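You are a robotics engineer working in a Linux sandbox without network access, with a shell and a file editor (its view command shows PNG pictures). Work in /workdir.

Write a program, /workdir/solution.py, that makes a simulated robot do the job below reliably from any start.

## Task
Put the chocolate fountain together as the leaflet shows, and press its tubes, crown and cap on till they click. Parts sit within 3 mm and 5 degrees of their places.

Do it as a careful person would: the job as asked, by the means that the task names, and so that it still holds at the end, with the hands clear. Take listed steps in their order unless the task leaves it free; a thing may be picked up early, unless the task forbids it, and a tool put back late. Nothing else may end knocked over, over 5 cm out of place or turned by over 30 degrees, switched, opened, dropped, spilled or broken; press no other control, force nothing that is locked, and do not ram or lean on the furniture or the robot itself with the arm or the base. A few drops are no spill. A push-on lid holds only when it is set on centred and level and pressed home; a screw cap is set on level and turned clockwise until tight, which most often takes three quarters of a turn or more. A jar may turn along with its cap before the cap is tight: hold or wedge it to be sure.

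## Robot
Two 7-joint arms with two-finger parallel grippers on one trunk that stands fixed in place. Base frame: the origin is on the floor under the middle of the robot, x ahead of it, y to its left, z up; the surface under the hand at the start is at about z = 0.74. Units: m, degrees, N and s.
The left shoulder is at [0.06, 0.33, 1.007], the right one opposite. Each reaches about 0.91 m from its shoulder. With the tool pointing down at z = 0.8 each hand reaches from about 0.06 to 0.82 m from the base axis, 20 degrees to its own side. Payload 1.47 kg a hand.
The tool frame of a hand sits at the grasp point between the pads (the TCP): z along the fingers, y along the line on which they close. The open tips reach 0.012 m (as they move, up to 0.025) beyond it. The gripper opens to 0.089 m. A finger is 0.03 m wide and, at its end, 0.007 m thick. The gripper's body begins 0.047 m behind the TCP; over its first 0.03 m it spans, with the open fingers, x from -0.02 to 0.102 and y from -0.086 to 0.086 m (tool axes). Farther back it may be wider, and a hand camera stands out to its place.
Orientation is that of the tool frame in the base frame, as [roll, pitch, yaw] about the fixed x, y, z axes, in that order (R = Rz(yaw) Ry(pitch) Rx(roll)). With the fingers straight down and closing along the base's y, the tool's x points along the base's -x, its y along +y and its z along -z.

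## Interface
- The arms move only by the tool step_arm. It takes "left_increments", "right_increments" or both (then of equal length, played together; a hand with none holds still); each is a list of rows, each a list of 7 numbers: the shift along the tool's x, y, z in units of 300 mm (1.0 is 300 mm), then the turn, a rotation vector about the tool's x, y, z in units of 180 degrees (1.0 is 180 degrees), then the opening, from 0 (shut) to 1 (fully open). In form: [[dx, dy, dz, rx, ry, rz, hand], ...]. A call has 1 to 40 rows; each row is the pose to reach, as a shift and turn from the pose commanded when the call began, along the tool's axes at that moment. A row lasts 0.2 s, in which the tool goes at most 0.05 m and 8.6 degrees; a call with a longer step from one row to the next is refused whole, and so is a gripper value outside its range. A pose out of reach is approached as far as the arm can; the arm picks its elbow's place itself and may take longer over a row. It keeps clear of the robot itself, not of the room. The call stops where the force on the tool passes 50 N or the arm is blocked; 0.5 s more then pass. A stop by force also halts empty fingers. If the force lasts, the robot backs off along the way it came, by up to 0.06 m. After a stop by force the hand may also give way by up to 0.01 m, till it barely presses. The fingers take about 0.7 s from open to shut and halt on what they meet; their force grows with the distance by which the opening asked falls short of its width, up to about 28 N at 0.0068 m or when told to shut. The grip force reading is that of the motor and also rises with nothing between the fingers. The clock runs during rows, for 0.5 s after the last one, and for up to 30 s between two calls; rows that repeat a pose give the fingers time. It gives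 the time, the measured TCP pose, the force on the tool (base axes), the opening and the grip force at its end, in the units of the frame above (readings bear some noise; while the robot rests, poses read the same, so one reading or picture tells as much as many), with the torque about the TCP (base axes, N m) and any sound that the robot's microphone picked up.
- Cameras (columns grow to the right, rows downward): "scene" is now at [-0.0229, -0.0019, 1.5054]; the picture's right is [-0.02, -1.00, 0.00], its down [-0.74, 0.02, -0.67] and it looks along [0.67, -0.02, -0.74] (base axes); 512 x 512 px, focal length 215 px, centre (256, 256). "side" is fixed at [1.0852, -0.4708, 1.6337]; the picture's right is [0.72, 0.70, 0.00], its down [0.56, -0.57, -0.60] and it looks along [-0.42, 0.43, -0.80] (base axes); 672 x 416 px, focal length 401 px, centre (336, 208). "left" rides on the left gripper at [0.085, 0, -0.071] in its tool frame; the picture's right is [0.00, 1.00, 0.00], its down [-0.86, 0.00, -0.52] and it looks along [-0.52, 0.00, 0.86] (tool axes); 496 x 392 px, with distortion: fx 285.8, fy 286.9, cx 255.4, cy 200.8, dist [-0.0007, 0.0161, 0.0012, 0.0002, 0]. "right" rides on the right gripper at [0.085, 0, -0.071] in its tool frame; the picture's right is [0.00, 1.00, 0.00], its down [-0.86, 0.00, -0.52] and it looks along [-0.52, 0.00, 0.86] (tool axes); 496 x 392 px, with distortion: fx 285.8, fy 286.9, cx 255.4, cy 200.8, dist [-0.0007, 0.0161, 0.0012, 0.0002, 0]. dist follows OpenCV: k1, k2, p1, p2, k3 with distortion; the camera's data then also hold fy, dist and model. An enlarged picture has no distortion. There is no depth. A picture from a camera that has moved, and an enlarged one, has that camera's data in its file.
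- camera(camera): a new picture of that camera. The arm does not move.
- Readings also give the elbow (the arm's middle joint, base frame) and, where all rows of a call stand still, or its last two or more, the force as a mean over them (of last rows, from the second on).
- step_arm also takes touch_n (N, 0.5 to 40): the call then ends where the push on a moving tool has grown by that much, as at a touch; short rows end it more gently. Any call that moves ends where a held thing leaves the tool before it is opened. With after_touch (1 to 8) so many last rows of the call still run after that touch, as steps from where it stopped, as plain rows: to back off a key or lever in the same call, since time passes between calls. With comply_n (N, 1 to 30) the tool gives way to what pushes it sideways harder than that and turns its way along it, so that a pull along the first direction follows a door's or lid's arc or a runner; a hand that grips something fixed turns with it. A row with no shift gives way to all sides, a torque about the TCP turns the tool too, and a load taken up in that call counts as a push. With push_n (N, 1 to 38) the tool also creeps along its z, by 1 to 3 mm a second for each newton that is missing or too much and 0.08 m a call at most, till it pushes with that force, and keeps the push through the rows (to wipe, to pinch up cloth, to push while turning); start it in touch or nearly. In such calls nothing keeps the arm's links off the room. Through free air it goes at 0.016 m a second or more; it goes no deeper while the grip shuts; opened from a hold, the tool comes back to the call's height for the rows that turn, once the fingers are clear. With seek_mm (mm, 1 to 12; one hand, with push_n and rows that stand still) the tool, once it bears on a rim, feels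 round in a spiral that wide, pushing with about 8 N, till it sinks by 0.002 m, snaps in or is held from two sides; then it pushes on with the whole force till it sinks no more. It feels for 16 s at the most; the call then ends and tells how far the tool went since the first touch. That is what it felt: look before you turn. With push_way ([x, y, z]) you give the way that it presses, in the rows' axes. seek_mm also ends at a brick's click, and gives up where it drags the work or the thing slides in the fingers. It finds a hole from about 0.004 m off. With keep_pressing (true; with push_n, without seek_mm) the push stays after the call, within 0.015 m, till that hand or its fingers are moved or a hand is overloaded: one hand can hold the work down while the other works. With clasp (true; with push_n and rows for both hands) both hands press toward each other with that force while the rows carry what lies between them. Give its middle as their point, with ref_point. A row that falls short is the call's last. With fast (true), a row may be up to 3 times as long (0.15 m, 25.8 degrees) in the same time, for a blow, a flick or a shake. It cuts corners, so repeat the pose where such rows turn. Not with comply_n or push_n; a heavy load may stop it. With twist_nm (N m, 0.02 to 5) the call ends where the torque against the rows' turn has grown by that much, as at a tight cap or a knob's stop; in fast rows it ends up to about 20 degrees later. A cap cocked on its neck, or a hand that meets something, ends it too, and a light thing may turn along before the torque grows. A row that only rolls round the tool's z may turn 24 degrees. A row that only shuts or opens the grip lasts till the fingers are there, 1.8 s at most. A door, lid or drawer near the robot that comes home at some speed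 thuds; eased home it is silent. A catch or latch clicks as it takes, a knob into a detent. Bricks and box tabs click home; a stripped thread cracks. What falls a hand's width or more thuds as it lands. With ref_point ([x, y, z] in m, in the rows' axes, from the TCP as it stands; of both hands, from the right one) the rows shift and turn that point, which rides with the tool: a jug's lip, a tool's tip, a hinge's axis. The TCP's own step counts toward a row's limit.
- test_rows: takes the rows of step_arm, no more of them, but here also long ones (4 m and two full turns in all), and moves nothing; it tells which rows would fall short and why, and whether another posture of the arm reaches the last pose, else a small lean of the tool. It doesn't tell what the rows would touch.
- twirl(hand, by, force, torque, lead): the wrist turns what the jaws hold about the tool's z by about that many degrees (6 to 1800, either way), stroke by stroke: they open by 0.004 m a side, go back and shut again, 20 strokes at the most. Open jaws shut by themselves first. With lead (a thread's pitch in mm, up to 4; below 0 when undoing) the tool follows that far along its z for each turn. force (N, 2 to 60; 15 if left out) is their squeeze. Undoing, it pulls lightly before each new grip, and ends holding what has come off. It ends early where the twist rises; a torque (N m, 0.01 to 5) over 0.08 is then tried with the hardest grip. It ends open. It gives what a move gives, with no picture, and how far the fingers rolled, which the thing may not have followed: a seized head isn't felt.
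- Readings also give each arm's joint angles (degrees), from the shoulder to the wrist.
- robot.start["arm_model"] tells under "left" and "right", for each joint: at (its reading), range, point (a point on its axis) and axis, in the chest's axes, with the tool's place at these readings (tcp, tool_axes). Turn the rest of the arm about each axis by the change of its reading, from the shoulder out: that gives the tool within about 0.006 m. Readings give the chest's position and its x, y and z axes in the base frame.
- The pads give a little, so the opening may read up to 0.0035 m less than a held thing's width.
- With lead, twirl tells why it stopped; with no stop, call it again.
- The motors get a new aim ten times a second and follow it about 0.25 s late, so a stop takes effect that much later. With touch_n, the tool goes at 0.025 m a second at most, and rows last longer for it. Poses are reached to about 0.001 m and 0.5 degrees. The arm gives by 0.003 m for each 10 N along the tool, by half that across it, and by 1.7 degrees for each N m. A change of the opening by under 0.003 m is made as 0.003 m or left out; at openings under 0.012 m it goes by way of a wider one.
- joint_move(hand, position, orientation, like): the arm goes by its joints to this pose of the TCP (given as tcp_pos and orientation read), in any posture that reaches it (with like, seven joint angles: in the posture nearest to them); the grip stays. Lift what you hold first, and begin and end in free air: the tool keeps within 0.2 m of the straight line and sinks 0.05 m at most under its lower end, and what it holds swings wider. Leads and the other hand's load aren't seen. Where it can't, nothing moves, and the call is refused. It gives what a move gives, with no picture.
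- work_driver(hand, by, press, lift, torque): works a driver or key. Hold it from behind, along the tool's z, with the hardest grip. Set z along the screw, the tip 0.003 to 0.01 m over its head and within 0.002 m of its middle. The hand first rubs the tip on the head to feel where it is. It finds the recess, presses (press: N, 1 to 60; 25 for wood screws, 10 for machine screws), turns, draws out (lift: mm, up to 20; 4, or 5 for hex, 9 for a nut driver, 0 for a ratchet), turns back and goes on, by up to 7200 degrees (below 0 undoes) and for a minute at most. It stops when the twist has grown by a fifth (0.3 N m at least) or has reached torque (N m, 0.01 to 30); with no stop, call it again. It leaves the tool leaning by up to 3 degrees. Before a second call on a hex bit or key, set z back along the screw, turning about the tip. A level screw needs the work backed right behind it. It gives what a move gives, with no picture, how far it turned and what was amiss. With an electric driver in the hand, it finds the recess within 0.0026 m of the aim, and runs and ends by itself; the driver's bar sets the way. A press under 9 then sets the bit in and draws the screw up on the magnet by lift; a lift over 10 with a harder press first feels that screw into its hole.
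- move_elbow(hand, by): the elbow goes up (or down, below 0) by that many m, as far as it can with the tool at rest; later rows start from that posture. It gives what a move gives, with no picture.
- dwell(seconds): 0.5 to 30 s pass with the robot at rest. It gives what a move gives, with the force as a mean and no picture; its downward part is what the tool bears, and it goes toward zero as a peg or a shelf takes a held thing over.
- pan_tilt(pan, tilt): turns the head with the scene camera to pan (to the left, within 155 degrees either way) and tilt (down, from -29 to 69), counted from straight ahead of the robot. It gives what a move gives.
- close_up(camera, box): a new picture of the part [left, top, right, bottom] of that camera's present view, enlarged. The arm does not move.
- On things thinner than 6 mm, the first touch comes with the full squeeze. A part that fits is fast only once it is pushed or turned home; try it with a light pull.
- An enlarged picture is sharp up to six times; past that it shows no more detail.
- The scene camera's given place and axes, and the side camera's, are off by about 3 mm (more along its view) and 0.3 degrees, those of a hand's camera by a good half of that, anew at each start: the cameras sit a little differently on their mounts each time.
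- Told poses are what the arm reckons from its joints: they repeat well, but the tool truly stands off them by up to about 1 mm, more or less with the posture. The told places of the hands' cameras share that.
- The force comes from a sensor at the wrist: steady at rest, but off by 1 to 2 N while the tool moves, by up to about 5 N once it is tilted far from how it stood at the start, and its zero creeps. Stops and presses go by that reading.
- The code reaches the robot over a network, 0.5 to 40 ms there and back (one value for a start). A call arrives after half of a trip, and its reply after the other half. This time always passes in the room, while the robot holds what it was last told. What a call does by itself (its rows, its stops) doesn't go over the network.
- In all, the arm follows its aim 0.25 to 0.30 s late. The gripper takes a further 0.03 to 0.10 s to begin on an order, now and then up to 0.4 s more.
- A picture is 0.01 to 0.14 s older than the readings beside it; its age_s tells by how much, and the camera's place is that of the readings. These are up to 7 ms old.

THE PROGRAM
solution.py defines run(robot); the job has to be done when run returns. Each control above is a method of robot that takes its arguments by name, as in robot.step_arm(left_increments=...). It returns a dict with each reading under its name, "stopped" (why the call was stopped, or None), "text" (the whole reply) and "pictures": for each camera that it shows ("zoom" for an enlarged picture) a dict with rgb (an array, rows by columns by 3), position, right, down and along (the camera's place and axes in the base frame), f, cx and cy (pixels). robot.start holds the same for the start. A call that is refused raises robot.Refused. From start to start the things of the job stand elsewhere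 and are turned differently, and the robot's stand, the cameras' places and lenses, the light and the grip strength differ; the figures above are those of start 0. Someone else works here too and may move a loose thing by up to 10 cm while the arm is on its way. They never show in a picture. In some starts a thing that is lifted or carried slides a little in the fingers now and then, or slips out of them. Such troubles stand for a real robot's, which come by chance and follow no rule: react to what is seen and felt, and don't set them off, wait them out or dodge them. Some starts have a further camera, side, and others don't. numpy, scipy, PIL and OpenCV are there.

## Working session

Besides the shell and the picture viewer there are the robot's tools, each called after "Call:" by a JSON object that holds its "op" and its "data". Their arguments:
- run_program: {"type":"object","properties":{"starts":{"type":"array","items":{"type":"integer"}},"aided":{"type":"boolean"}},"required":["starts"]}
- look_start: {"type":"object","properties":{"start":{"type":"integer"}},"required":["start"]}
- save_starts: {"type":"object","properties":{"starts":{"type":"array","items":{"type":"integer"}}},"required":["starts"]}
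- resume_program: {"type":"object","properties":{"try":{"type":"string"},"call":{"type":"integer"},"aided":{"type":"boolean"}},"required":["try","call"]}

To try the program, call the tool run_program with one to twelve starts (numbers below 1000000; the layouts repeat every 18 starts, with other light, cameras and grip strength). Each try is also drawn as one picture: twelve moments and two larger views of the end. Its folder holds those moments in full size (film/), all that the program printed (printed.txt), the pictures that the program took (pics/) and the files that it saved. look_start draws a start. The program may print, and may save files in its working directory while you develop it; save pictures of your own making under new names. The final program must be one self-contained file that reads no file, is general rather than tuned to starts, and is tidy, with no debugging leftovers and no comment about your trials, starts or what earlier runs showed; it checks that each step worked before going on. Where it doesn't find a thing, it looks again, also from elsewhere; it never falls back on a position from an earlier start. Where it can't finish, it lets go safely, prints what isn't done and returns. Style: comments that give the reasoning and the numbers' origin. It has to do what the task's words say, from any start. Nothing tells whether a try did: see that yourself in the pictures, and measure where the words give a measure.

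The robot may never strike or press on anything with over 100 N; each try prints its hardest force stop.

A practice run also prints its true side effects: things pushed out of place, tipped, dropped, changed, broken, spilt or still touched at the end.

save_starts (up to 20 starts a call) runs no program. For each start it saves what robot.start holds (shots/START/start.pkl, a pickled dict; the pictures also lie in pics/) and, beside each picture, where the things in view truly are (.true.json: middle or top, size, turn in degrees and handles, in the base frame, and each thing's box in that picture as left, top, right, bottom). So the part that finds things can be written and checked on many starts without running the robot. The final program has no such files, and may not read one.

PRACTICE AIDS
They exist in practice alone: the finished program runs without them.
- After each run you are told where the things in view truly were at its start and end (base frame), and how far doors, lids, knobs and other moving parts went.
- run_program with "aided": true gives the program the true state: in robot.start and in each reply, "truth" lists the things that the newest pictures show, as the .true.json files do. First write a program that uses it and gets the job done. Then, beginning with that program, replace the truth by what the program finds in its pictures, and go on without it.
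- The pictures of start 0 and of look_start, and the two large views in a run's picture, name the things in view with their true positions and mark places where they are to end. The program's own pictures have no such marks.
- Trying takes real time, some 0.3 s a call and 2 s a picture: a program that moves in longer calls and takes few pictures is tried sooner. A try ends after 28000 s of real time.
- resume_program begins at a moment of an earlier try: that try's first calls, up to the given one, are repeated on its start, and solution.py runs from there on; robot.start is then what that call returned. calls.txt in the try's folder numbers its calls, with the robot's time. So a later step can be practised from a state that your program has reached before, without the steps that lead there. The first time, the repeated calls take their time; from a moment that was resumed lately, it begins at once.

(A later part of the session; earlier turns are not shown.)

View /workdir/pics/m.png

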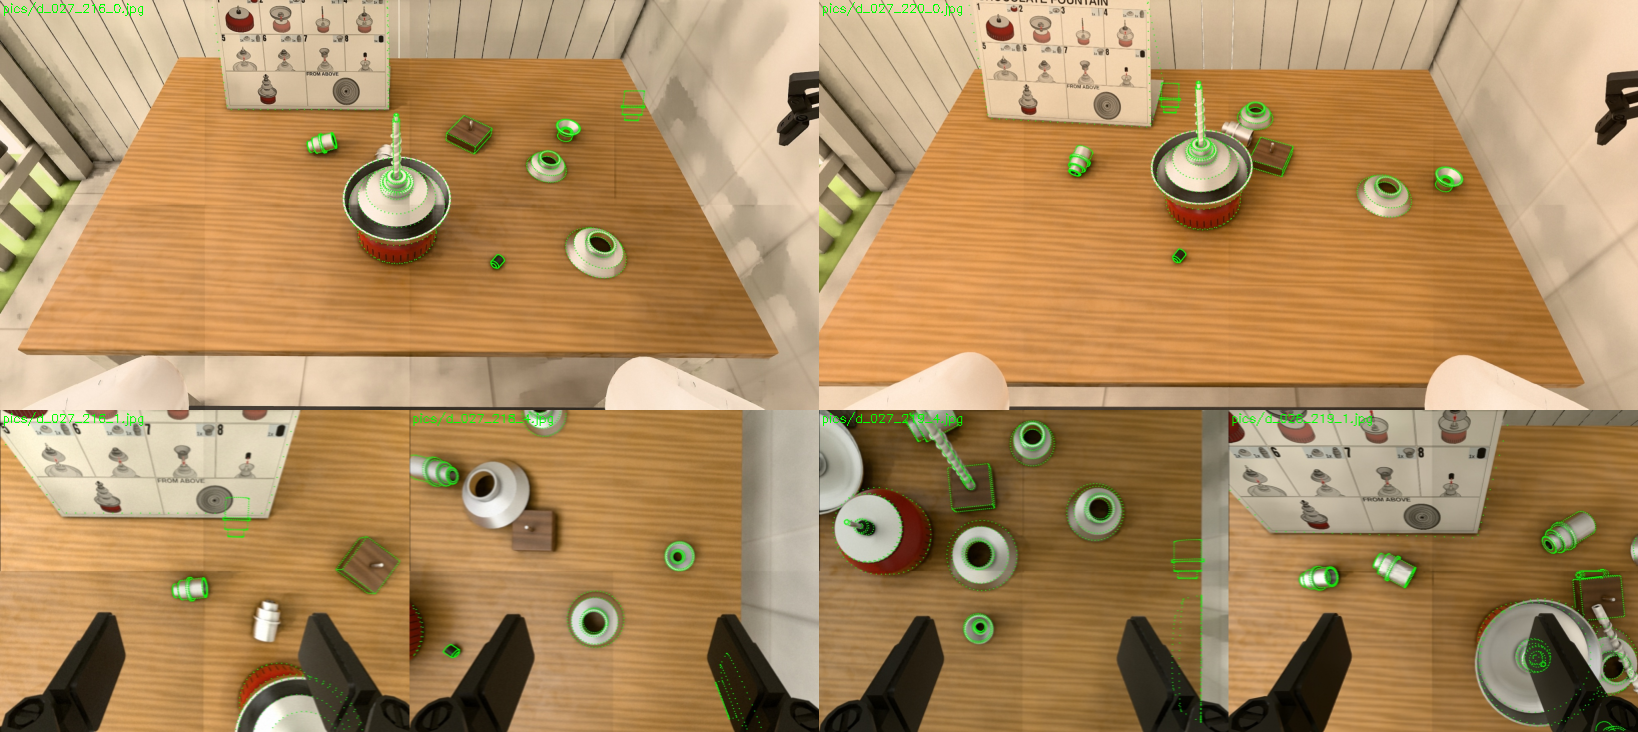

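```bash
cd /workdir && ls && wc -l src/*.py && cat src/00_head.py src/10_shapes.py src/15_parts.py
```

```text
__pycache__
build.sh
dev
e_.py
ed.py
fshift.py
lg.py
meas.py
meas1.py
meas2.py
mont.py
par.sh
picat.py
pics
presses.py
runs
shots
slides.py
slips.py
solution.py
src
start0
t_arm.py
t_aug.py
t_dbg.py
t_drift.py
t_drop.py
t_fing.py
t_fing2.py
t_fo.py
t_grid.py
t_kin.py
t_plan.py
t_sl.py
t_state.py
t_survey.py
t_top.py
t_views.py
truthtab.py
   72 src/00_head.py
  183 src/10_shapes.py
   71 src/15_parts.py
   92 src/20_kin.py
  320 src/30_vision.py
  135 src/40_arm.py
  213 src/50_plan.py
  266 src/60_scene.py
  408 src/70_job.py
 1760 total
import collections
import contextlib
import functools
import itertools
import re

import cv2
import numpy as np
from scipy.spatial import ConvexHull
from scipy.spatial.transform import Rotation

UP = np.array([0.0, 0.0, 1.0])
LEVEL = np.array([1.0, 1.0, 0.0])
HANDS = ("left", "right")


# ---------------------------------------------------------------------------------------------
# Small geometry
# ---------------------------------------------------------------------------------------------

def unit(v):
    return v / np.maximum(np.linalg.norm(v, axis=-1, keepdims=True), 1e-12)


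def norm(v):
    return np.linalg.norm(v, axis=-1)


def dot(a, b):
    return (a * b).sum(-1)


def fractions(n):
    """The middles of n equal parts of 0 to 1."""
    return (np.arange(n) + 0.5) / max(n, 1)


def grid(*axes):
    return np.stack(np.meshgrid(*axes, indexing="ij"), -1)


def turn(axis, degrees):
    """Rotation matrix about an axis; an array of angles gives an array of matrices."""
    return Rotation.from_rotvec(np.multiply.outer(np.radians(degrees), unit(np.array(axis, float)))).as_matrix()


def turn_by(vector):
    return Rotation.from_rotvec(vector).as_matrix()


def turn_vector(matrix):
    return Rotation.from_matrix(matrix).as_rotvec()


def angle(a, b):
    return float(np.degrees(np.arctan2(norm(np.cross(a, b)), a @ b)))


def across(a):
    """Two unit vectors square to a and to each other."""
    u = unit(np.cross(UP if abs(a[2]) < 0.9 else [0.0, 1.0, 0.0], a))
    return u, np.cross(a, u)


def turn_onto(a, b):
    """The least rotation that takes direction a to direction b."""
    axis = np.cross(a, b)
    return turn(axis if norm(axis) > 1e-9 else across(a)[0], angle(a, b))


def heading(degrees):
    return np.stack([np.cos(np.radians(degrees)), np.sin(np.radians(degrees)), 0.0 * degrees], -1)


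# ---------------------------------------------------------------------------------------------
# Shapes: each can tell its visible edges, what it hides, and how far away a point is
# ---------------------------------------------------------------------------------------------

def revolve(rz, phi):
    """Points or directions given as (radius, height), swung to the bearings phi (radians)."""
    return np.stack([rz[:, 0] * np.cos(phi), rz[:, 0] * np.sin(phi), rz[:, 1]], -1)


class Round:
    """A solid of revolution about z, from its counter-clockwise (radius, height) profile in mm.

    tilts are the angles between its axis and the vertical at which it can rest on a table.
    bulge is the profile of further room that it takes without showing a steady outline there.
    """

    CELL, BORDER = 0.0005, 0.13

    def __init__(self, profile, tilts=(0, 180), bulge=None):
        self.rz = np.array(profile, float) / 1000
        self.step = np.roll(self.rz, -1, 0) - self.rz
        self.normal = unit(self.step[:, ::-1] * [1, -1])
        self.radius, self.height = self.rz.max(0)
        self.middle, self.size = UP * self.height / 2, np.hypot(self.radius, self.height / 2)
        self.tilts = tilts
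        # Edge samples: round the circle of each corner, and along each face for its silhouette.
        spacing = np.sqrt(self.radius * self.size) / 9
        counts = (2 * np.pi * np.sqrt(self.rz[:, 0] * self.radius) / spacing).astype(int)
        self.corner = np.repeat(np.arange(len(counts)), counts)
        self.bearing = 2 * np.pi * np.concatenate([fractions(n) for n in counts])
        counts = (norm(self.step) / spacing * (self.step[:, 1] != 0) * (self.rz[:, 0] > 0)).astype(int)
        self.face = np.repeat(np.arange(len(counts)), counts)
        self.along = np.concatenate([fractions(n) for n in counts])[:, None]
        # Distances to the profile are looked up in a table.
        extent = np.array([self.radius + self.BORDER, self.height + 2 * self.BORDER])
        outside = np.ones((extent[::-1] / self.CELL).astype(int), np.uint8)
        for polygon in (profile, bulge or profile):
            cells = (np.array(polygon) / 1000 + [0, self.BORDER]) / self.CELL
            cv2.fillPoly(outside, [np.round(cells).astype(np.int32)], 0)
        self.table = cv2.distanceTransform(outside, cv2.DIST_L2, cv2.DIST_MASK_PRECISE) * self.CELL

    def rests(self, step=10, tilts=None):
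        """The ways to rest on a table, step degrees apart, each as the rotation and the height of the middle."""
        for tilt in tilts or self.tilts:
            c, s = np.cos(np.radians(tilt)), np.sin(np.radians(tilt))
            height = np.max(self.rz[:, 0] * s - (self.rz[:, 1] - self.height / 2) * c)
            for yaw in range(0, 360, step if tilt % 180 else 360):
                yield turn(UP, yaw) @ turn([0, 1, 0], tilt), height

    def distance(self, points):
        cells = np.stack([points[..., 2] + self.BORDER, np.hypot(points[..., 0], points[..., 1])], -1) / self.CELL
        cells = np.clip(cells + 0.5, 0, np.array(self.table.shape) - 1).astype(int)
        return self.table[cells[..., 0], cells[..., 1]]

    def hides(self, points, eye):
        """Whether the sight lines to the points cross one of the cones that make up the surface."""
        d = eye - points
        nr, nz = self.normal.T
        k0, k1 = nr * self.rz[:, 0] + nz * (self.rz[:, 1] - points[:, 2:]), -nz * d[:, 2:]
        dd, pd, pp = ((a[:, :2] * b[:, :2]).sum(1, keepdims=True) for a, b in ((d, d), (points, d), (points, points)))
        a, b, c = nr ** 2 * dd - k1 ** 2, nr ** 2 * pd - k0 * k1, nr ** 2 * pp - k0 ** 2
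        hit = np.zeros(len(points), bool)
        with np.errstate(invalid="ignore", divide="ignore"):
            root = np.sqrt(np.where(nr == 0, 0, b * b - a * c))
            for t in ((-b - root) / a, (-b + root) / a):
                r = np.sqrt(pp + 2 * pd * t + dd * t * t) - self.rz[:, 0]
                z = points[:, 2:] + t * d[:, 2:] - self.rz[:, 1]
                s = (r * self.step[:, 0] + z * self.step[:, 1]) / (self.step ** 2).sum(1)
                hit |= ((t > 0) & (t < 1) & (s >= 0) & (s <= 1) & (np.abs(r * nr + z * nz) < 1e-5)).any(1)
        return hit

    def outline(self, eye):
        """Points on the creases and silhouettes that the eye sees, and the edge's way at each."""
        i, phi = self.corner, self.bearing
        points, tangents = revolve(self.rz[i], phi), heading(np.degrees(phi) + 90)
        before, after = revolve(self.normal[i - 1], phi), revolve(self.normal[i], phi)
        # Corners flatter than 30 degrees are shaded smoothly and show only as a silhouette.
        keep = (dot(before, after) < 0.866) | (dot(before, eye - points) * dot(after, eye - points) < 0)
        found = [(points[keep], tangents[keep], unit(before + after)[keep])]
        (r, z), (nr, nz) = self.rz[self.face].T, self.normal[self.face].T
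        cosine = (r - nz * (eye[2] - z) / nr) / max(np.hypot(eye[0], eye[1]), 1e-9)
        keep = np.abs(cosine) < 1
        i = self.face[keep]
        for side in (1, -1):
            phi = np.arctan2(eye[1], eye[0]) + side * np.arccos(cosine[keep])
            found.append([revolve(rz, phi) for rz in
                          (self.rz[i] + self.along[keep] * self.step[i], unit(self.step[i]), self.normal[i])])
        points, tangents, normals = (np.concatenate(column) for column in zip(*found))
        seen = ~self.hides(points + 5e-5 * normals, eye)
        return points[seen], tangents[seen]


class Block:
    """A convex solid, from its corners in mm. yaws are the headings at which it is looked for."""

    def __init__(self, corners, yaws=()):
        corners = np.array(corners, float) / 1000
        self.planes = np.unique(ConvexHull(corners).equations.round(9), axis=0)
        self.middle = (corners.min(0) + corners.max(0)) / 2
        self.size, self.height, self.yaws = norm(corners - self.middle).max(), corners[:, 2].max(), yaws
        touches = np.abs(self.heights(corners)) < 1e-6
        edges = []
        for i, j in itertools.combinations(range(len(corners)), 2):
            if (touches[i] & touches[j]).sum() == 2:
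                way = corners[j] - corners[i]
                edges += [(corners[i] + s * way, unit(way), touches[i] & touches[j])
                          for s in fractions(int(14 * norm(way) / self.size))]
        self.points, self.tangents, self.faces = (np.array(column) for column in zip(*edges))

    def heights(self, points):
        return points @ self.planes[:, :3].T + self.planes[:, 3]

    def rests(self):
        return [(turn(UP, yaw), self.middle[2]) for yaw in self.yaws]

    def distance(self, points):
        return self.heights(points).max(-1)

    def hides(self, points, eye):
        near, far = self.heights(points) + 1e-4, self.heights(eye)
        with np.errstate(invalid="ignore", divide="ignore"):
            t = near / (near - far)
        return np.where(far < near, t, 0).max(1, initial=0) < np.where(far > near, t, 1).min(1, initial=1)

    def outline(self, eye):
        seen = (self.faces & (self.heights(eye) > 0)).any(1)
        return self.points[seen], self.tangents[seen]


class Body:
    """A shape at a pose. For a part, p is the middle of its underside and R's last column its axis."""

    def __init__(self, shape, p, R):
        self.shape, self.p, self.R = shape, p, R
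        self.axis, self.centre, self.lying = R[:, 2], p + R @ shape.middle, abs(R[2, 2]) < 0.9

    @classmethod
    def around(cls, shape, centre, R):
        return cls(shape, centre - R @ shape.middle, R)

    def foot(self):
        """The point under a part's middle at the height of its lowest edge."""
        (r, z), c = self.shape.rz.T, self.axis[2]
        return np.r_[self.centre[:2], self.p[2] + np.min(z * c - r * norm(self.axis[:2]))]

    def moved(self, shift, rotation=np.eye(3), pivot=None):
        pivot = self.centre if pivot is None else pivot
        return Body(self.shape, pivot + shift + rotation @ (self.p - pivot), rotation @ self.R)

    def out_of(self, p, R):
        """This body, given in the frame (p, R), in the base frame."""
        return Body(self.shape, p + R @ self.p, R @ self.R)

    def into(self, p, R):
        return Body(self.shape, (self.p - p) @ R, R.T @ self.R)

    def local(self, points):
        return (points - self.p) @ self.R

    def distance(self, points):
        return self.shape.distance(self.local(points))

    def hides(self, points, eye):
        return self.shape.hides(self.local(points), self.local(eye))

    def outline(self, eye):
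        points, tangents = self.shape.outline(self.local(eye))
        return self.p + points @ self.R.T, tangents @ self.R.T


class Balls:
    """An arm as a heap of balls."""

    def __init__(self, centres, radii):
        self.centres, self.radii = centres, radii

    def hides(self, points, eye):
        rays, offsets = points - eye, self.centres - eye
        along = unit(rays) @ offsets.T
        return ((along > 0.03) & (along < norm(rays)[:, None]) & (norm(offsets) > self.radii + 0.02)
                & (dot(offsets, offsets) - along ** 2 < self.radii ** 2)).any(1)


# ---------------------------------------------------------------------------------------------
# The fountain. All profiles are in mm, measured on enlarged hand camera pictures of the parts.
# ---------------------------------------------------------------------------------------------

TABLE = 0.74


def tube_shape(radius, flange, spigot, lying):
    """A socket below, a flange 4 mm wide and thick, an 18 mm neck and a 14 mm spigot on top."""
    r, neck, top = radius, flange + 22, flange + 36
    return Round([(r - 3, 16), (r - 3, 1), (r - 2, 0), (r, 0), (r, flange), (r + 4, flange), (r + 4, flange + 4),
                  (r, flange + 4), (r, neck - 0.6), (r - 0.6, neck), (spigot, neck), (spigot, top - 1.2),
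                  (spigot - 1.2, top), (10.4, top), (10.4, 16)], tilts=(0, 180, lying))


def tier_shape(bore, radius, knee, height):
    """A skirt with a knee in it, under a collar that is 4 mm thick and stands 12 mm out of it."""
    return Round([(bore, height - 15), (radius - 3, 0), (radius, 0), knee, (bore + 4.1, height - 12.2),
                  (bore + 4.1, height), (bore, height)])


SHAPES = {
    "base": Round([(0, 0), (76.5, 0), (76.5, 5), (80, 8), (80, 47), (78.5, 53), (60, 76), (58, 76), (58, 80),
                   (12.4, 80), (12.4, 92.5), (11, 94), (4, 94), (4, 123), (3, 124), (0, 124)], tilts=(0,)),
    "basin": Round([(13, 0), (65, 0), (92.7, 11), (100, 36), (96.8, 36), (90.9, 15), (60.5, 3), (28, 3), (28, 8),
                    (21.6, 8), (21.6, 20.8), (20.4, 22), (13, 22)]),
    "large tier": tier_shape(25.5, 72, (56.1, 18.5), 38),
    "medium tier": tier_shape(22.5, 58, (46.45, 16.4), 35),
    "small tier": tier_shape(19.5, 45, (37.5, 14.3), 32),
    "stand": Block(list(itertools.product((-40, 40), (-40, 40), (0, 24))), yaws=range(0, 90, 6)),
    # The auger's thread is 18 mm across.
    "auger": Round([(0, 30), (4.3, 30), (4.3, 0), (8.1, 0), (8.1, 33), (5.35, 33), (5.35, 208), (3.5, 208),
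                    (3.5, 218), (2.4, 219), (0, 219)], tilts=(90,), bulge=[(5, 33), (9, 33), (9, 188), (5, 188)]),
    "long tube": tube_shape(25, 48, 18.6, lying=85.3),
    "medium tube": tube_shape(22, 36, 15.6, lying=90),
    "short tube": tube_shape(19, 26, 13.6, lying=102.9),
    "crown": Round([(10.4, 16), (14, 16), (14, 0), (17, 0), (17, 17), (28, 32), (25, 33), (14, 19), (10.4, 19)],
                   tilts=(0, 180, 71)),
    "cap": Round([(0, 12), (3.8, 12), (3.8, 1), (4.8, 0), (9, 0), (9, 18.65), (5.5, 22), (0, 22)], tilts=(0, 180, 90)),
}
STAND_PIN = Round([(0, 0), (4, 0), (4, 54), (0, 54)])
LEAFLET = Block([(x, y, z) for x, z in ((0, 0), (135, 265), (193, 0)) for y in (-210, 210)])

# The leaflet's order, and the height of each part's underside over the table once it is home (m).
SEATS = {"basin": 0.080, "auger": 0.094, "long tube": 0.088, "large tier": 0.117, "medium tube": 0.158,
         "medium tier": 0.178, "short tube": 0.216, "small tier": 0.229, "crown": 0.264, "cap": 0.302}

# The parts that click, each with the opening and the height (mm) at which fingertips can press it.
CLICKING = {"long tube": (40, 70), "medium tube": (34, 58), "short tube": (30, 48), "crown": (41, 33), "cap": (0, 22)}

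# The bands by which a part can be held: radius, the height that the pads' lowest corner reaches,
# and the band's other end (mm). The first serves for fitting the part; on a tube it ends at the
# flange, which backs the pads as they press. A second one serves only for moving the part about.
BANDS = {"basin": [(21.6, 10, 21)], "auger": [(9, 45, 85), (9, 95, 135), (9, 145, 185)],
         "long tube": [(25, 54, 69.5), (25, 46, 0)], "large tier": [(29.6, 26.5, 38)],
         "medium tube": [(22, 42, 57.5), (22, 34, 0)], "medium tier": [(26.6, 23.5, 35)],
         "short tube": [(19, 32, 47.5), (19, 24, 0)], "small tier": [(23.6, 20.5, 32)],
         "crown": [(28, 17, 32), (17, 15, 0)], "cap": [(9, 1, 18.5), (9, 28, 0)]}


def rise_of(name):
    """How far over its seat a part passes 25 mm above the drive pin or the auger's tip."""
    top = SHAPES["base"].height if name in ("basin", "auger") else SEATS["auger"] + SHAPES["auger"].height
    return top + 0.025 - SEATS[name]


def joint_depth(name):
    """How far over its seat a part first meets the pin, neck or spigot that it slides onto."""
    return {"auger": 0.030, "tier": 0.018, "cap": 0.011}.get(name.split()[-1], 0.014)
```

```bash
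cd /workdir && cat src/30_vision.py
```

```text
# ---------------------------------------------------------------------------------------------
# Vision: the parts mirror their surroundings, so they are found by their edges, not their colour
# ---------------------------------------------------------------------------------------------

SEEN = 0.4   # the share of an outline that has to lie on edges; chance matches mostly stay under it
SURE = 0.52  # with less than this, the search goes on, and a thing is looked at from elsewhere too


class View:
    """One picture, or a mosaic of equally enlarged ones, with the pinhole camera that took it."""

    def __init__(self, pictures, shift=0.0):
        first = pictures[0]
        self.eye, self.f = first["position"] + shift, first["f"]
        self.axes = np.array([first["right"], first["down"], first["along"]])
        centres = np.array([[picture["cx"], picture["cy"]] for picture in pictures])
        self.centre = centres.max(0) - 0.5
        corners, (h, w) = np.round(centres.max(0) - centres).astype(int), first["rgb"].shape[:2]
        self.size = corners.max(0) + [w, h]
        image = np.zeros((self.size[1], self.size[0], 3), np.float32)
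        for (u, v), picture in zip(corners, pictures):
            image[v:v + h, u:u + w] = picture["rgb"]
        self.image, self.line_maps = cv2.GaussianBlur(image, (0, 0), 0.7), {}
        self.unexplained = np.ones(self.size[::-1], np.uint8)

    def project(self, points):
        d = (points - self.eye) @ self.axes.T
        return self.f * d[..., :2] / np.maximum(d[..., 2:], 1e-3) + self.centre

    def normals(self, points, tangents):
        return unit(self.project(points + 1e-5 * tangents) - self.project(points))[:, ::-1] * [1, -1]

    def shows(self, points):
        uv = self.project(points)
        return ((uv > 3) & (uv < self.size - 4)).all(-1)

    def pixel(self, point):
        """The size of a pixel at a point, in m."""
        return max((point - self.eye) @ self.axes[2], 0.01) / self.f

    def read(self, picture, points, *channel):
        """Values of a map that covers the image at any scale, where the points are seen."""
        size = np.array(picture.shape[1::-1])
        cells = np.clip((self.project(points) + 0.5) * (size / self.size), 0, size - 1).astype(int)
        return picture[(cells[..., 1], cells[..., 0], *channel)]

    def lines(self, slack):
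        """For each of 8 directions, how clear an edge (0 to 255) lies within slack pixels."""
        level = max(0, round(2 * np.log2(slack / 2.2)))
        if level not in self.line_maps:
            small = cv2.resize(self.image, np.round(self.size / 2 ** (level / 2)).astype(int),
                               interpolation=cv2.INTER_AREA)
            slope = (cv2.Sobel(small, -1, 1, 0) + 1j * cv2.Sobel(small, -1, 0, 1)) / 8
            doubled, power = (slope ** 2).sum(2), (np.abs(slope) ** 2).sum(2) + 1e-6
            # Noise and wood grain stay under about 4 grey levels a pixel, more in coarser maps.
            strength = power / (power + 3 * (4 + min(level, 4) / 2) ** 2)
            maps = []
            for k in range(8):
                match = np.maximum(2 * (doubled * (-1j) ** (k / 2)).real / power - 1, 0)
                match = cv2.GaussianBlur((255 * strength * match).astype(np.uint8), (0, 0), 0.7)
                maps.append(cv2.GaussianBlur(cv2.dilate(match, np.ones((3, 3), np.uint8)), (0, 0), 1))
            maps = np.stack(maps, -1) * cv2.resize(self.unexplained, small.shape[1::-1])[..., None]
            maps[[0, -1]], maps[:, [0, -1]] = 0, 0
            self.line_maps[level] = maps
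        return self.line_maps[level]

    def explain(self, body):
        """Strike out the edges on a body that has been found, so that nothing else is matched to them."""
        cv2.fillConvexPoly(self.unexplained, cv2.convexHull(self.project(body.outline(self.eye)[0]).astype(np.int32)), 0)
        self.line_maps = {}

    def edges(self, uv, normals, span):
        """The best edge within span pixels along each normal: its offset, weight and slant."""
        steps = np.arange(-np.ceil(span) - 1, np.ceil(span) + 1.1, 0.5)
        at = (uv + np.multiply.outer(range(-2, 3), normals[:, ::-1] * [1, -1]))[:, :, None] + steps[:, None] * normals[:, None]
        strips = np.array([cv2.remap(self.image, strip, None, cv2.INTER_CUBIC, borderMode=cv2.BORDER_REPLICATE)
                           for strip in at.astype(np.float32)])
        rise = (strips[:, :, 2:] - strips[:, :, :-2]).mean(0)
        slope = norm(rise)
        left, peak, right = slope[:, :-2], slope[:, 1:-1], slope[:, 2:]
        slant = np.abs(dot(strips[4, :, 2:-2] - strips[0, :, 2:-2], rise[:, 1:-1])) / (4 * peak ** 2 + 1e-6)
        merit = ((peak >= left) & (peak > right) & (peak > 3.5) & (slant < 0.5)) * np.minimum(peak, 25)
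        merit = merit * np.exp(-1.5 * (steps[2:-2] / span) ** 2)
        best = np.arange(len(uv)), merit.argmax(1)
        between = 0.25 * (left - right)[best] / np.minimum((left - 2 * peak + right)[best], -1e-6)
        found = merit[best] > 0
        return found * (steps[2:-2][best[1]] + between), found * np.minimum(peak[best] / 15, 1), slant[best]

    def not_wood(self):
        """A map (0 to 1) of what has another hue than the table, whatever the light's colour."""
        hue = np.log(self.image + 4) @ np.array([[1, 0], [-1, 1], [0, -1]], np.float32)
        spots = grid(np.arange(0.28, 0.95, 0.01), np.arange(-0.5, 0.5, 0.01), [TABLE]).reshape(-1, 3)
        other = norm(hue - np.median(self.read(hue, spots[self.shows(spots)]), 0)) > 0.3
        return cv2.blur(other.astype(np.float32), (7, 7))

    def shade(self):
        """A map of the brightness against that of the wood round about."""
        grey = cv2.blur(self.image.mean(2), (5, 5))
        wood = (self.not_wood[::8, ::8] < 0.1).astype(np.float32)
        total, weight = (cv2.GaussianBlur(m, (0, 0), self.f / 100) for m in (grey[::8, ::8] * wood, wood))
        return grey / (cv2.resize(total / (weight + 1e-6), self.size) + 1)


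def visible_outline(view, bodies, screens):
    """The edge points of the bodies that are in the picture and behind nothing else."""
    found = []
    for body in bodies:
        points, tangents = body.outline(view.eye)
        seen = view.shows(points)
        for other in [*bodies, *screens]:
            if other is not body and seen.any() and may_hide(other, body, view.eye):
                seen[seen] = ~other.hides(points[seen] + 3e-4 * unit(view.eye - points[seen]), view.eye)
        found.append((points[seen], tangents[seen]))
    return [np.concatenate(column) for column in zip(*found)]


def may_hide(screen, body, eye):
    if isinstance(screen, Balls):
        return True
    halves = [np.degrees(np.arcsin(min(1, b.shape.size / norm(b.centre - eye)))) for b in (screen, body)]
    return angle(screen.centre - eye, body.centre - eye) < sum(halves)


def agreement(view, bodies, screens, shifts, slack):
    """How much of the bodies' outline has an edge within slack (m), for each of the shifts."""
    points, tangents = visible_outline(view, bodies, screens)
    every = max(1, len(points) // 80)
    points, normals = points[::every], view.normals(points, tangents)[::every]
    directions = np.round(np.arctan2(normals[:, 1], normals[:, 0]) * 8 / np.pi).astype(int) % 8
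    lines = view.read(view.lines(slack / view.pixel(bodies[0].centre)), points + shifts[:, None], directions)
    return lines.sum(1) / 255 / (len(points) + 5)


def fit(view, bodies, screens, leeway, reach):
    """Move the bodies as one until their outline lies on the picture's edges.

    The rows of leeway are the motions that they may make (a shift, then a turn about the first
    body's middle), each as large as is likely. reach (m) is how far off the outline may start.
    Returns the moved bodies and the share of the outline that lies on an edge of its direction.
    """
    pivot, pixel = bodies[0].centre, view.pixel(bodies[0].centre)
    # Edges are found to a third of a pixel, and the profiles are good to 0.1 mm.
    noise = max(0.35, 1e-4 / pixel)
    amounts, moved = np.zeros(len(leeway)), bodies
    for span in [*np.geomspace(max(reach / pixel, 6 * noise), 6 * noise, 5), 5 * noise]:
        points, tangents = visible_outline(view, moved, screens)
        if len(points) < 12:
            return moved, 0.0
        uv, normals = view.project(points), view.normals(points, tangents)
        offsets, strength, slant = view.edges(uv, normals, span)
        motions = leeway[:, None, :3] + np.cross(leeway[:, None, 3:], points - moved[0].centre)
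        slopes = dot(view.project(points + 1e-3 * motions) - uv, normals).T / 1e-3
        change = np.zeros(len(leeway))
        for _ in range(6):
            # Neighbouring points share their errors: the whole outline counts as 30 measurements.
            weights = strength / (1 + ((offsets - slopes @ change) * 4 / span) ** 2) * 30 / len(uv) / noise ** 2
            change = np.linalg.solve((slopes.T * weights) @ slopes + np.eye(len(leeway)),
                                     (slopes.T * weights) @ offsets - amounts)
        amounts += change
        motion = amounts @ leeway
        moved = [body.moved(motion[:3], turn_by(motion[3:]), pivot) for body in bodies]
    on_edge = (strength > 0) & (np.abs(offsets - slopes @ change) < 2.5 * noise) & (slant < 0.3)
    # A short piece of outline matches by chance: whole ones have 100 points or more.
    return moved, on_edge.sum() / max(len(points) + 5, 70)


def motions(shifts=(), turns=()):
    """Rows for a leeway, from shift vectors in m and turn vectors in degrees."""
    return np.array([[*s, 0, 0, 0] for s in shifts] + [[0, 0, 0, *np.radians(t)] for t in turns], float)


# How a thing on the table may be off; height and tilt only make up for the camera's own errors.
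ON_TABLE = motions(np.diag([0.01, 0.01, 0.001]), np.diag([0.3, 0.3, 10]))


def settled(seen, resting):
    """The body where it was seen, but at the height and tilt at which it has to rest."""
    rotation = turn_by(turn_vector(seen.R @ resting.R.T) * UP)
    return resting.moved((seen.centre - resting.centre) * LEVEL, rotation)


def leaning(view, body, screens):
    """A part tilted as the view shows it, as when it has fallen onto another, with its foot on the table."""
    for reach in (0.006, 0.003):
        (body,), _ = fit(view, [body], screens, motions(np.diag([0.01, 0.01, 0.003]), 10 * np.eye(3)), reach)
        sight = body.centre - view.eye
        body = body.moved(sight * (TABLE - body.foot()[2]) / min(sight[2], -0.02))
    return body


def locate(view, bodies, screens, leeway, step=0.002):
    """Like fit, but first try all poses within one and a half times the leeway, step (m) apart."""
    def choices(rows, lever):
        counts = (1.5 * norm(rows) * lever / step).astype(int)
        return grid(*[np.arange(-n, n + 1) * 1.5 / max(n, 1) for n in counts]).reshape(-1, len(rows)) @ rows

    shifts, guesses = choices(leeway[:, :3], 1), []
    for twist in choices(leeway[:, 3:], bodies[0].shape.size):
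        turned = [body.moved(0, turn_by(twist), bodies[0].centre) for body in bodies]
        scores = agreement(view, turned, screens, shifts, step / 2)
        guesses.append((scores.max(), [body.moved(shifts[scores.argmax()]) for body in turned]))
    starts = [bodies] + [guess for _, guess in best_of(guesses, 3)]
    return max((fit(view, start, screens, leeway, step) for start in starts), key=lambda result: result[1])


def find(view, shape, places, screens, askew, step=0.004):
    """The best few fits (share of the outline seen, body) of a shape that rests, or leans askew, at the places."""
    guesses, rests = [], list(shape.rests(15, range(6, 180, 12)) if askew else shape.rests())
    # Within a 10 cm cell the shape looks much the same, so one outline serves for all of it.
    cells = np.unique(np.floor(places / 0.1), axis=0, return_inverse=True)[1].ravel()
    for cell in np.unique(cells):
        spots, here = places[cells == cell], []
        for R, height in rests:
            body = Body.around(shape, spots.mean(0) + height * UP, R)
            scores = agreement(view, [body], [], spots - spots.mean(0), step / 2)
            here.append((scores.max(), body.moved(spots[scores.argmax()] - spots.mean(0))))
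        guesses += best_of(here, 4)
    bodies = [leaning(view, body, screens) if askew else body for _, body in best_of(guesses, 16)]
    fits = [(*fit(view, [body], screens, ON_TABLE, step), body) for body in bodies]
    return [(share, settled(seen, body)) for (seen,), share, body in fits]


def match_load(view, body, R, screens):
    """The best fit (share of the outline seen, body) of a part that was at body in a hand with the axes R."""
    def match(handicap, drop, slide, swivel, step=0.0015):
        leeway = motions(np.diag([slide, 0.0007, slide]) @ R.T, np.diag([0.5, swivel, 0.5]) @ R.T)
        (seen,), share = locate(view, [body.moved(-drop * UP)], screens, leeway, step)
        return share - handicap, seen

    # Depth and lean toward the camera show only faintly, so a change has to earn its place.
    found = [match(0, 0, 0.002, 0.2), match(0.02, 0, 0.008, 12)]
    # A long part that slips may be caught again much farther up, and look almost as it did.
    found += [match(0.05, drop, 0.005, 0.5) for drop in np.arange(0.02, body.shape.height / 2, 0.014)]
    if best_of(found, 1)[0][0] < SURE:
        found.append(match(0.1, 0, 0.6 * body.shape.size, 30, 0.003))
    return best_of(found, 1)[0]


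def best_of(scored, count):
    return sorted(scored, key=lambda entry: -entry[0])[:count]


def likely_places(view, name, table, known):
    """The free spots of the table where the picture's colours would suit the thing."""
    shape = SHAPES[name]
    places = grid(*[np.arange(low + 0.01, high - 0.01, 0.004) for low, high in table.T], [TABLE]).reshape(-1, 3)
    lift = UP * min(height for _, height in shape.rests())
    places = places[view.shows((places + lift)[:, None] + shape.size * np.vstack([np.eye(3), -np.eye(3)])).all(1)]
    ring = (places + lift)[:, None] + 0.45 * shape.size * heading(np.arange(0, 360, 45.0))
    if name == "stand":
        suits = np.median(view.read(view.shade, ring), 1) < 0.8
    elif name == "cap":
        suits = darkness(view, places + lift) > 0.45
    elif name == "auger":
        suits = (view.read(view.not_wood, places + lift) > 0.5) & (view.read(view.shade, places + lift) > 0.6)
    else:
        # Upright steel mirrors the wood near the table, but not at its top.
        rings = [ring, ring - lift + 0.8 * shape.height * UP]
        suits = view.read(view.not_wood, np.array(rings)).mean(2).max(0) > 0.3
    places = places[suits]
    for body in known:
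        footprint = body.shape.radius if isinstance(body.shape, Round) else 0
        places = places[(body.distance(places + lift) > 0.008) & (norm((places - body.centre)[:, :2]) > footprint)
                        & ~body.hides(places + lift, view.eye)]
    return places


def darkness(view, centres):
    """How much darker (up to 1) spots of the cap's size are than most of what lies round them.

    Red less most of the blue is low even in the cap's gloss, and stays high in shadows on the wood.
    """
    ring = heading(np.arange(0, 360, 30.0)) @ view.axes
    inner, outer = (view.read(view.image, centres[..., None, :] + r * ring) @ [1, 0, -0.7] for r in (0.0065, 0.021))
    return 1 - np.maximum(inner, 0).mean(-1) / np.maximum(np.quantile(outer, 0.25, -1), 1)


def support(view, name, share, body):
    """How well the view bears out a fit. Auger and cap show few edges, so their colour counts too."""
    if name == "cap":
        return 0.3 * share + 0.7 * darkness(view, body.centre)
    if name == "auger":
        core = body.p + np.outer(fractions(20) * body.shape.height, body.axis)
        return (share + 0.25) * view.read(view.not_wood, core).mean()
    return share


def find_table(view):
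    """The table's extent as [[near x, right y], [far x, left y]], as far as the view shows it."""
    xs, ys = np.arange(0.1, 1.1, 0.005), np.arange(-0.9, 0.9, 0.005)
    spots = grid(xs, ys, [TABLE])[:, :, 0]
    wood = (view.read(view.not_wood, spots) < 0.5) & view.shows(spots)
    rows, columns = wood.mean(1), wood.mean(0)
    return np.array([xs[rows > 0.4 * rows.max()][[0, -1]], ys[columns > 0.4 * columns.max()][[0, -1]]]).T


def find_leaflet(view):
    """The leaflet's stand: a board with wood before it and beside it, and none on it."""
    inside, outside = [], []
    for gap in (0.002, 0.006, 0.015):
        for y in np.linspace(-0.2, 0.2, 15):
            inside.append([0.45 * gap, y, 0.9 * gap])
            outside.append([-gap, y, 0])
        for side, up in itertools.product((-1, 1), (0.01, 0.03, 0.05)):
            inside.append([0.45 * up, side * (0.21 - gap), 0.9 * up])
            outside.append([0.45 * up, side * (0.21 + gap), 0.9 * up])
    other = view.not_wood
    score, p, yaw = 0.0, np.array([0.8, 0.0, TABLE]), 0.0
    for step, depth, width, yaws in ((0.01, 0.3, 0.6, range(-42, 43, 3)), (0.002, 0.02, 0.03, np.arange(-4, 4.1, 0.5))):
        spots = p + grid(np.arange(-depth, depth, step), np.arange(-width, width, step), [0]).reshape(-1, 1, 3)
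        for trial in yaw + np.array(yaws):
            on, off = (view.read(other, spots + points @ turn(UP, trial).T).mean(1) for points in (inside, outside))
            best = np.argmax(on - off)
            if on[best] - off[best] > score:
                score, p, yaw = on[best] - off[best], spots[best, 0], trial
    return Body(LEAFLET, p, turn(UP, yaw))
```

```bash
cd /workdir && cat src/60_scene.py
```

```text
# ---------------------------------------------------------------------------------------------
# Keeping track of where things are
# ---------------------------------------------------------------------------------------------

class Scene:
    """What stands where, and the looking that keeps this true."""

    def __init__(self, robot, arms):
        self.robot, self.arms = robot, {arm.hand: arm for arm in arms}
        self.things, self.shares, self.fitted = {}, {}, ["base"]
        self.table, self.wall = None, -0.68
        # Each camera as a view in the frame that it rides in, and how far it sits off its told place.
        self.lenses, self.offsets = {}, {name: np.zeros(3) for name in ("scene", *HANDS)}
        for hand, arm in self.arms.items():
            lens = self.lenses[hand] = View([robot.start["pictures"][hand]])
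            lens.eye, lens.axes = (lens.eye - arm.p) @ arm.R, lens.axes @ arm.R

    def frame(self, camera):
        return (self.arms[camera].p, self.arms[camera].R) if camera in HANDS else (np.zeros(3), np.eye(3))

    def shoot(self, camera, boxes):
        pictures = [self.robot.close_up(camera=camera, box=[int(v) for v in box])["pictures"]["zoom"] for box in boxes]
        return View(pictures, self.frame(camera)[1] @ self.offsets[camera])

    def look(self, camera, point=None, radius=None):
        """A view of the ball round a point, enlarged six times at most; without one, the whole view."""
        (p, R), lens = self.frame(camera), self.lenses[camera]
        if point is None:
            return self.shoot(camera, [[0, 0, *lens.size]])
        point = (point - p) @ R
        size = lens.size * np.clip(2 * radius / lens.pixel(point) / lens.size[1], 1 / 6, 1)
        corner = np.clip(lens.project(point) - size / 2, 0, lens.size - size)
        return self.shoot(camera, [np.round([*corner, *(corner + size)])])

    def look_at(self, arm, body):
        return self.look(arm.hand, body.centre, 1.2 * body.shape.size + 0.012)

    def mosaic(self, camera):
        """The camera's whole view, enlarged twice."""
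        half = self.lenses[camera].size // 2
        return self.shoot(camera, [[*at, *(at + half)] for at in half * grid([0, 1], [0, 1]).reshape(-1, 2)])

    def overview(self):
        """The table in reach of the arms, as a mosaic from the head with about a pixel to the mm."""
        if "scene" not in self.lenses:
            self.robot.pan_tilt(pan=0, tilt=50)
            self.lenses["scene"] = View([self.robot.camera(camera="scene")["pictures"]["scene"]])
        lens = self.lenses["scene"]
        corners = lens.project(grid([0.25, 1.05], [-0.64, 0.6], [TABLE, TABLE + 0.03]).reshape(-1, 3))
        low, high, side = corners.min(0), corners.max(0), int(0.46 * lens.f)
        counts = np.minimum(np.ceil((high - low) / side - 0.1), lens.size // side).astype(int)
        first = np.clip((low + high - counts * side) / 2, 0, lens.size - counts * side).astype(int)
        tiles = first + side * grid(*map(range, counts)).reshape(-1, 2)
        view = self.shoot("scene", [[*at, *(at + side)] for at in tiles])
        if self.table is None:
            self.table, self.things["leaflet"] = find_table(view), find_leaflet(view)
            # A wall runs some 0.18 m beyond the table's right edge.
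            self.wall = self.table[0, 1] - 0.14
        return view

    def find(self, name):
        if name not in self.things:
            raise Setback(f"the {name} isn't to be seen")
        return self.things[name]

    def others(self, *names):
        return [body for name, body in self.things.items() if name not in names]

    def screens(self, *names):
        """All that can hide the named things."""
        loads = [arm.carried() for arm in self.arms.values() if arm.held]
        return self.others(*names) + loads + [arm.heap() for arm in self.arms.values()]

    def seat(self, name):
        return Body(SHAPES[name], self.things["base"].p + SEATS[name] * UP, np.eye(3))

    def calibrate(self, arm):
        """The fingers are where the hand is, so where they seem to be tells the camera's true place."""
        fingers = arm.fingers()
        seen, share = locate(self.look(arm.hand), fingers, [], motions(0.003 * np.eye(3)), 0.003)
        if share > SEEN:
            self.offsets[arm.hand] += (fingers[0].p - seen[0].p) @ arm.R
        return share > SEEN

    def doubtful(self):
        """The things whose place is not known, or not for sure."""
        known = [name for name in self.things if self.shares.get(name, 1) > SURE]
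        return [name for name in SHAPES if name not in known + [arm.load for arm in self.arms.values()]]

    def due(self):
        return next((name for name in SEATS if name not in self.fitted), None)

    def obstacles(self, *without):
        """All but the named things. If the part that is due isn't seen, it may well be on the fountain."""
        bodies = self.others(*without)
        if "stand" in self.things:
            bodies.append(Body(STAND_PIN, self.things["stand"].p, np.eye(3)))
        if "base" in self.things and self.due() in self.doubtful():
            bodies.append(self.seat(self.due()))
        return bodies

    def loose(self):
        return [name for name in SHAPES if name in self.things and name not in self.fitted]

    def in_sight(self, view, name):
        body = self.things[name]
        return len(visible_outline(view, [body], self.screens(name))[0]) > 0.55 * len(body.outline(view.eye)[0])

    def forget(self, name):
        self.fitted.remove(name)
        del self.things[name]

    def shift(self, names, by):
        for name in names:
            self.things[name] = self.things[name].moved(by)

    # ----- The whole table

    def survey(self, view, askew):
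        """Confirm the things that the view shows, and search it for all that are missing or in doubt."""
        if "base" in self.things:
            self.follow_fountain(view)
            if self.due() in self.doubtful():
                self.see_on_fountain(view, self.due())
        for name in self.loose():
            if self.in_sight(view, name):
                body = self.things.pop(name)
                (seen,), share = locate(view, [body], self.screens(), 0.7 * ON_TABLE, 0.004)
                # What hasn't moved keeps its pose, which may have been measured from closer by.
                moved = norm((seen.centre - body.centre) * LEVEL) > 0.004
                share = support(view, name, share, seen) + 0.05
                if share > SEEN:
                    self.accept(name, max(share, self.shares[name]), settled(seen, body) if moved else body)
        doubtful = self.doubtful()
        for body in self.others("stand", *doubtful):
            view.explain(body)
        # All that rests as it should is found first, so that its edges don't mislead the wider search.
        for wider in (False, True)[:1 + askew]:
            for name in self.doubtful():
                if name in SEATS or not wider:
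                    self.accept(name, *self.search(view, name, wider))
                if name not in self.doubtful():
                    view.explain(self.things[name])

    def accept(self, name, share, body):
        """Note a match, unless a better one is known."""
        if share > (self.shares[name] if name in self.things else SEEN):
            self.things[name], self.shares[name] = body, share

    def search(self, view, name, askew):
        """The best match in the view for a thing, with the share of its outline that is seen."""
        if name == "auger" and "stand" in self.things:
            share, body = self.auger_on(view, self.things["stand"])
            if share > SEEN:
                return share, body
        places = likely_places(view, name, self.table, self.others(*self.doubtful()))
        for arm in self.arms.values():
            places = places[~arm.heap().hides(places, view.eye)]
        found = find(view, SHAPES[name], places, self.screens(*self.doubtful()), askew)
        found = [(support(view, name, share, body), body) for share, body in found]
        if name == "stand" and "auger" not in self.fitted:
            # A plain brown block is easily mistaken; the auger that stands on it is not.
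            found = [(share + self.auger_on(view, body)[0], body) for share, body in found]
        return best_of([*found, (0.0, None)], 1)[0]

    def auger_on(self, view, stand):
        auger = Body(SHAPES["auger"], stand.p + stand.shape.height * UP, np.eye(3))
        leeway = motions(0.002 * np.eye(3)[:2], 0.3 * np.eye(3)[:2])
        (seen,), share = fit(view, [auger], self.screens("auger", "stand"), leeway, 0.003)
        return support(view, "auger", share, seen), settled(seen, auger)

    # ----- The fountain

    def fountain_error(self, view, leeway=0.006):
        """How far the fountain seems to stand from where it is thought to, or None if it isn't seen."""
        # The auger may lean by a degree on its pin, so it is left out.
        bodies = [self.things[name] for name in self.fitted if name != "auger"]
        screens, step = self.screens(*self.fitted), max(0.002, leeway / 25)
        seen, share = locate(view, bodies, screens, motions(np.diag([leeway, leeway, 0.001])), step)
        if share > SEEN and len(visible_outline(view, seen, screens)[0]) > 45:
            return seen[0].p - bodies[0].p
        return None

    def follow_fountain(self, view):
        """Tell whether someone has moved the fountain, and if so, note where to."""
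        for leeway in (0.006, 0.08):
            error = self.fountain_error(view, leeway)
            if error is not None and norm(error * LEVEL) < 0.005:
                return False
        if error is not None:
            self.shift(self.fitted, error * LEVEL)
        return error is not None

    def see_fountain(self, arm, name):
        """Measure the place for a part with the camera that has measured the part: its errors cancel."""
        # Where the part hides its place, the basin round about shows in a wider view.
        for radius in (0.05, 0.2):
            view = self.look(arm.hand, self.seat(name).p, radius)
            error = self.fountain_error(view)
            if error is not None:
                # The flatter the line of sight, the less it tells about the distance.
                sight = unit(self.seat(name).p - view.eye)
                ahead, doubt = unit(sight * LEVEL), min(1 + sight[2], 1)
                return self.shift(self.fitted, error * LEVEL - doubt * (error @ ahead) * ahead)

    def see_on_fountain(self, view, name):
        """Look for a part on its seat, where it counts as fitted, or hanging askew above that."""
        seat, screens = self.seat(name), self.screens(name)
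        (home,), share = locate(view, [seat], screens, motions(np.diag([0.0007, 0.0007, 0.002]), np.eye(3)[:2]))
        # A part either slides all the way down or is caught on a rim, 9 mm or more over its seat.
        there = share > SEEN - 0.1 and norm(home.p - seat.p) < 0.005 and angle(home.axis, UP) < 4
        if darkness(view, seat.centre) > SEEN if name == "cap" else there:
            self.things[name], self.shares[name] = seat, 1
            self.fitted.append(name)
            return
        leeway = motions(np.diag([0.005, 0.005, 0.012]), 10 * np.eye(3)[:2])
        (askew,), share = locate(view, [seat.moved(0.016 * UP)], screens, leeway, 0.003)
        if min(share, support(view, name, share, askew)) > SURE:
            self.accept(name, share, askew)

    # ----- Single parts, from close by

    def see_part(self, view, name):
        """Measure a part. Returns it as the camera sees it, which may be a little over or under its rest."""
        body = self.things.pop(name)
        found = [self.measure(view, name, body)]
        # From afar the cap is hardly more than a dark spot, so all its ways to rest are tried.
        if name == "cap" or found[0][0] < SEEN:
            rests = [Body.around(body.shape, body.foot() + height * UP, R) for R, height in body.shape.rests(30)]
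            found += [self.measure(view, name, rest) for rest in rests]
        if body.foot()[2] < TABLE + 0.01:
            # With its tilt left free, any outline fits a little better.
            share, seen, tilted = self.measure(view, name, leaning(view, found[0][1], self.screens()))
            found.append((share - 0.08, seen, tilted))
        share, seen, body = best_of(found, 1)[0]
        if share < SEEN:
            raise Setback(f"the {name} isn't where it was")
        self.accept(name, 1, body)
        return seen

    def see_neighbours(self, arm, name):
        """Measure the things beside a part too, as the hand may have to pass them by a few mm."""
        near = [other for other in self.loose()
                if other != name and self.things[other].distance(self.things[name].centre) < 0.1]
        view = self.look(arm.hand) if near else None
        for other in near:
            share, _, body = self.measure(view, other, self.things[other])
            if share > SURE and self.in_sight(view, other):
                self.things[other] = body

    def measure(self, view, name, body):
        """Fit a body that may have shifted and turned. Returns the share, and the body as seen and as it rests."""
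        turns = np.diag([0.3, 0.3, 10]) if body.lying or name == "stand" else 0.3 * np.eye(3)
        (seen,), share = locate(view, [body], self.screens(name), motions(np.diag([0.01, 0.01, 0.001]), turns))
        return share, seen, settled(seen, body)

    def see_load(self, arm):
        """Measure how the part sits in the hand, and tell whether it has slid or swivelled by much."""
        body = arm.carried()
        share, seen = match_load(self.look_at(arm, body), body, arm.R, self.others() + [arm.heap()])
        if share < SEEN - 0.1:
            raise Setback(f"the {arm.load} isn't seen in the hand")
        arm.held = seen.into(arm.p, arm.R)
        return norm(seen.p - body.p) > 0.004 or angle(seen.axis, body.axis) > 3
```

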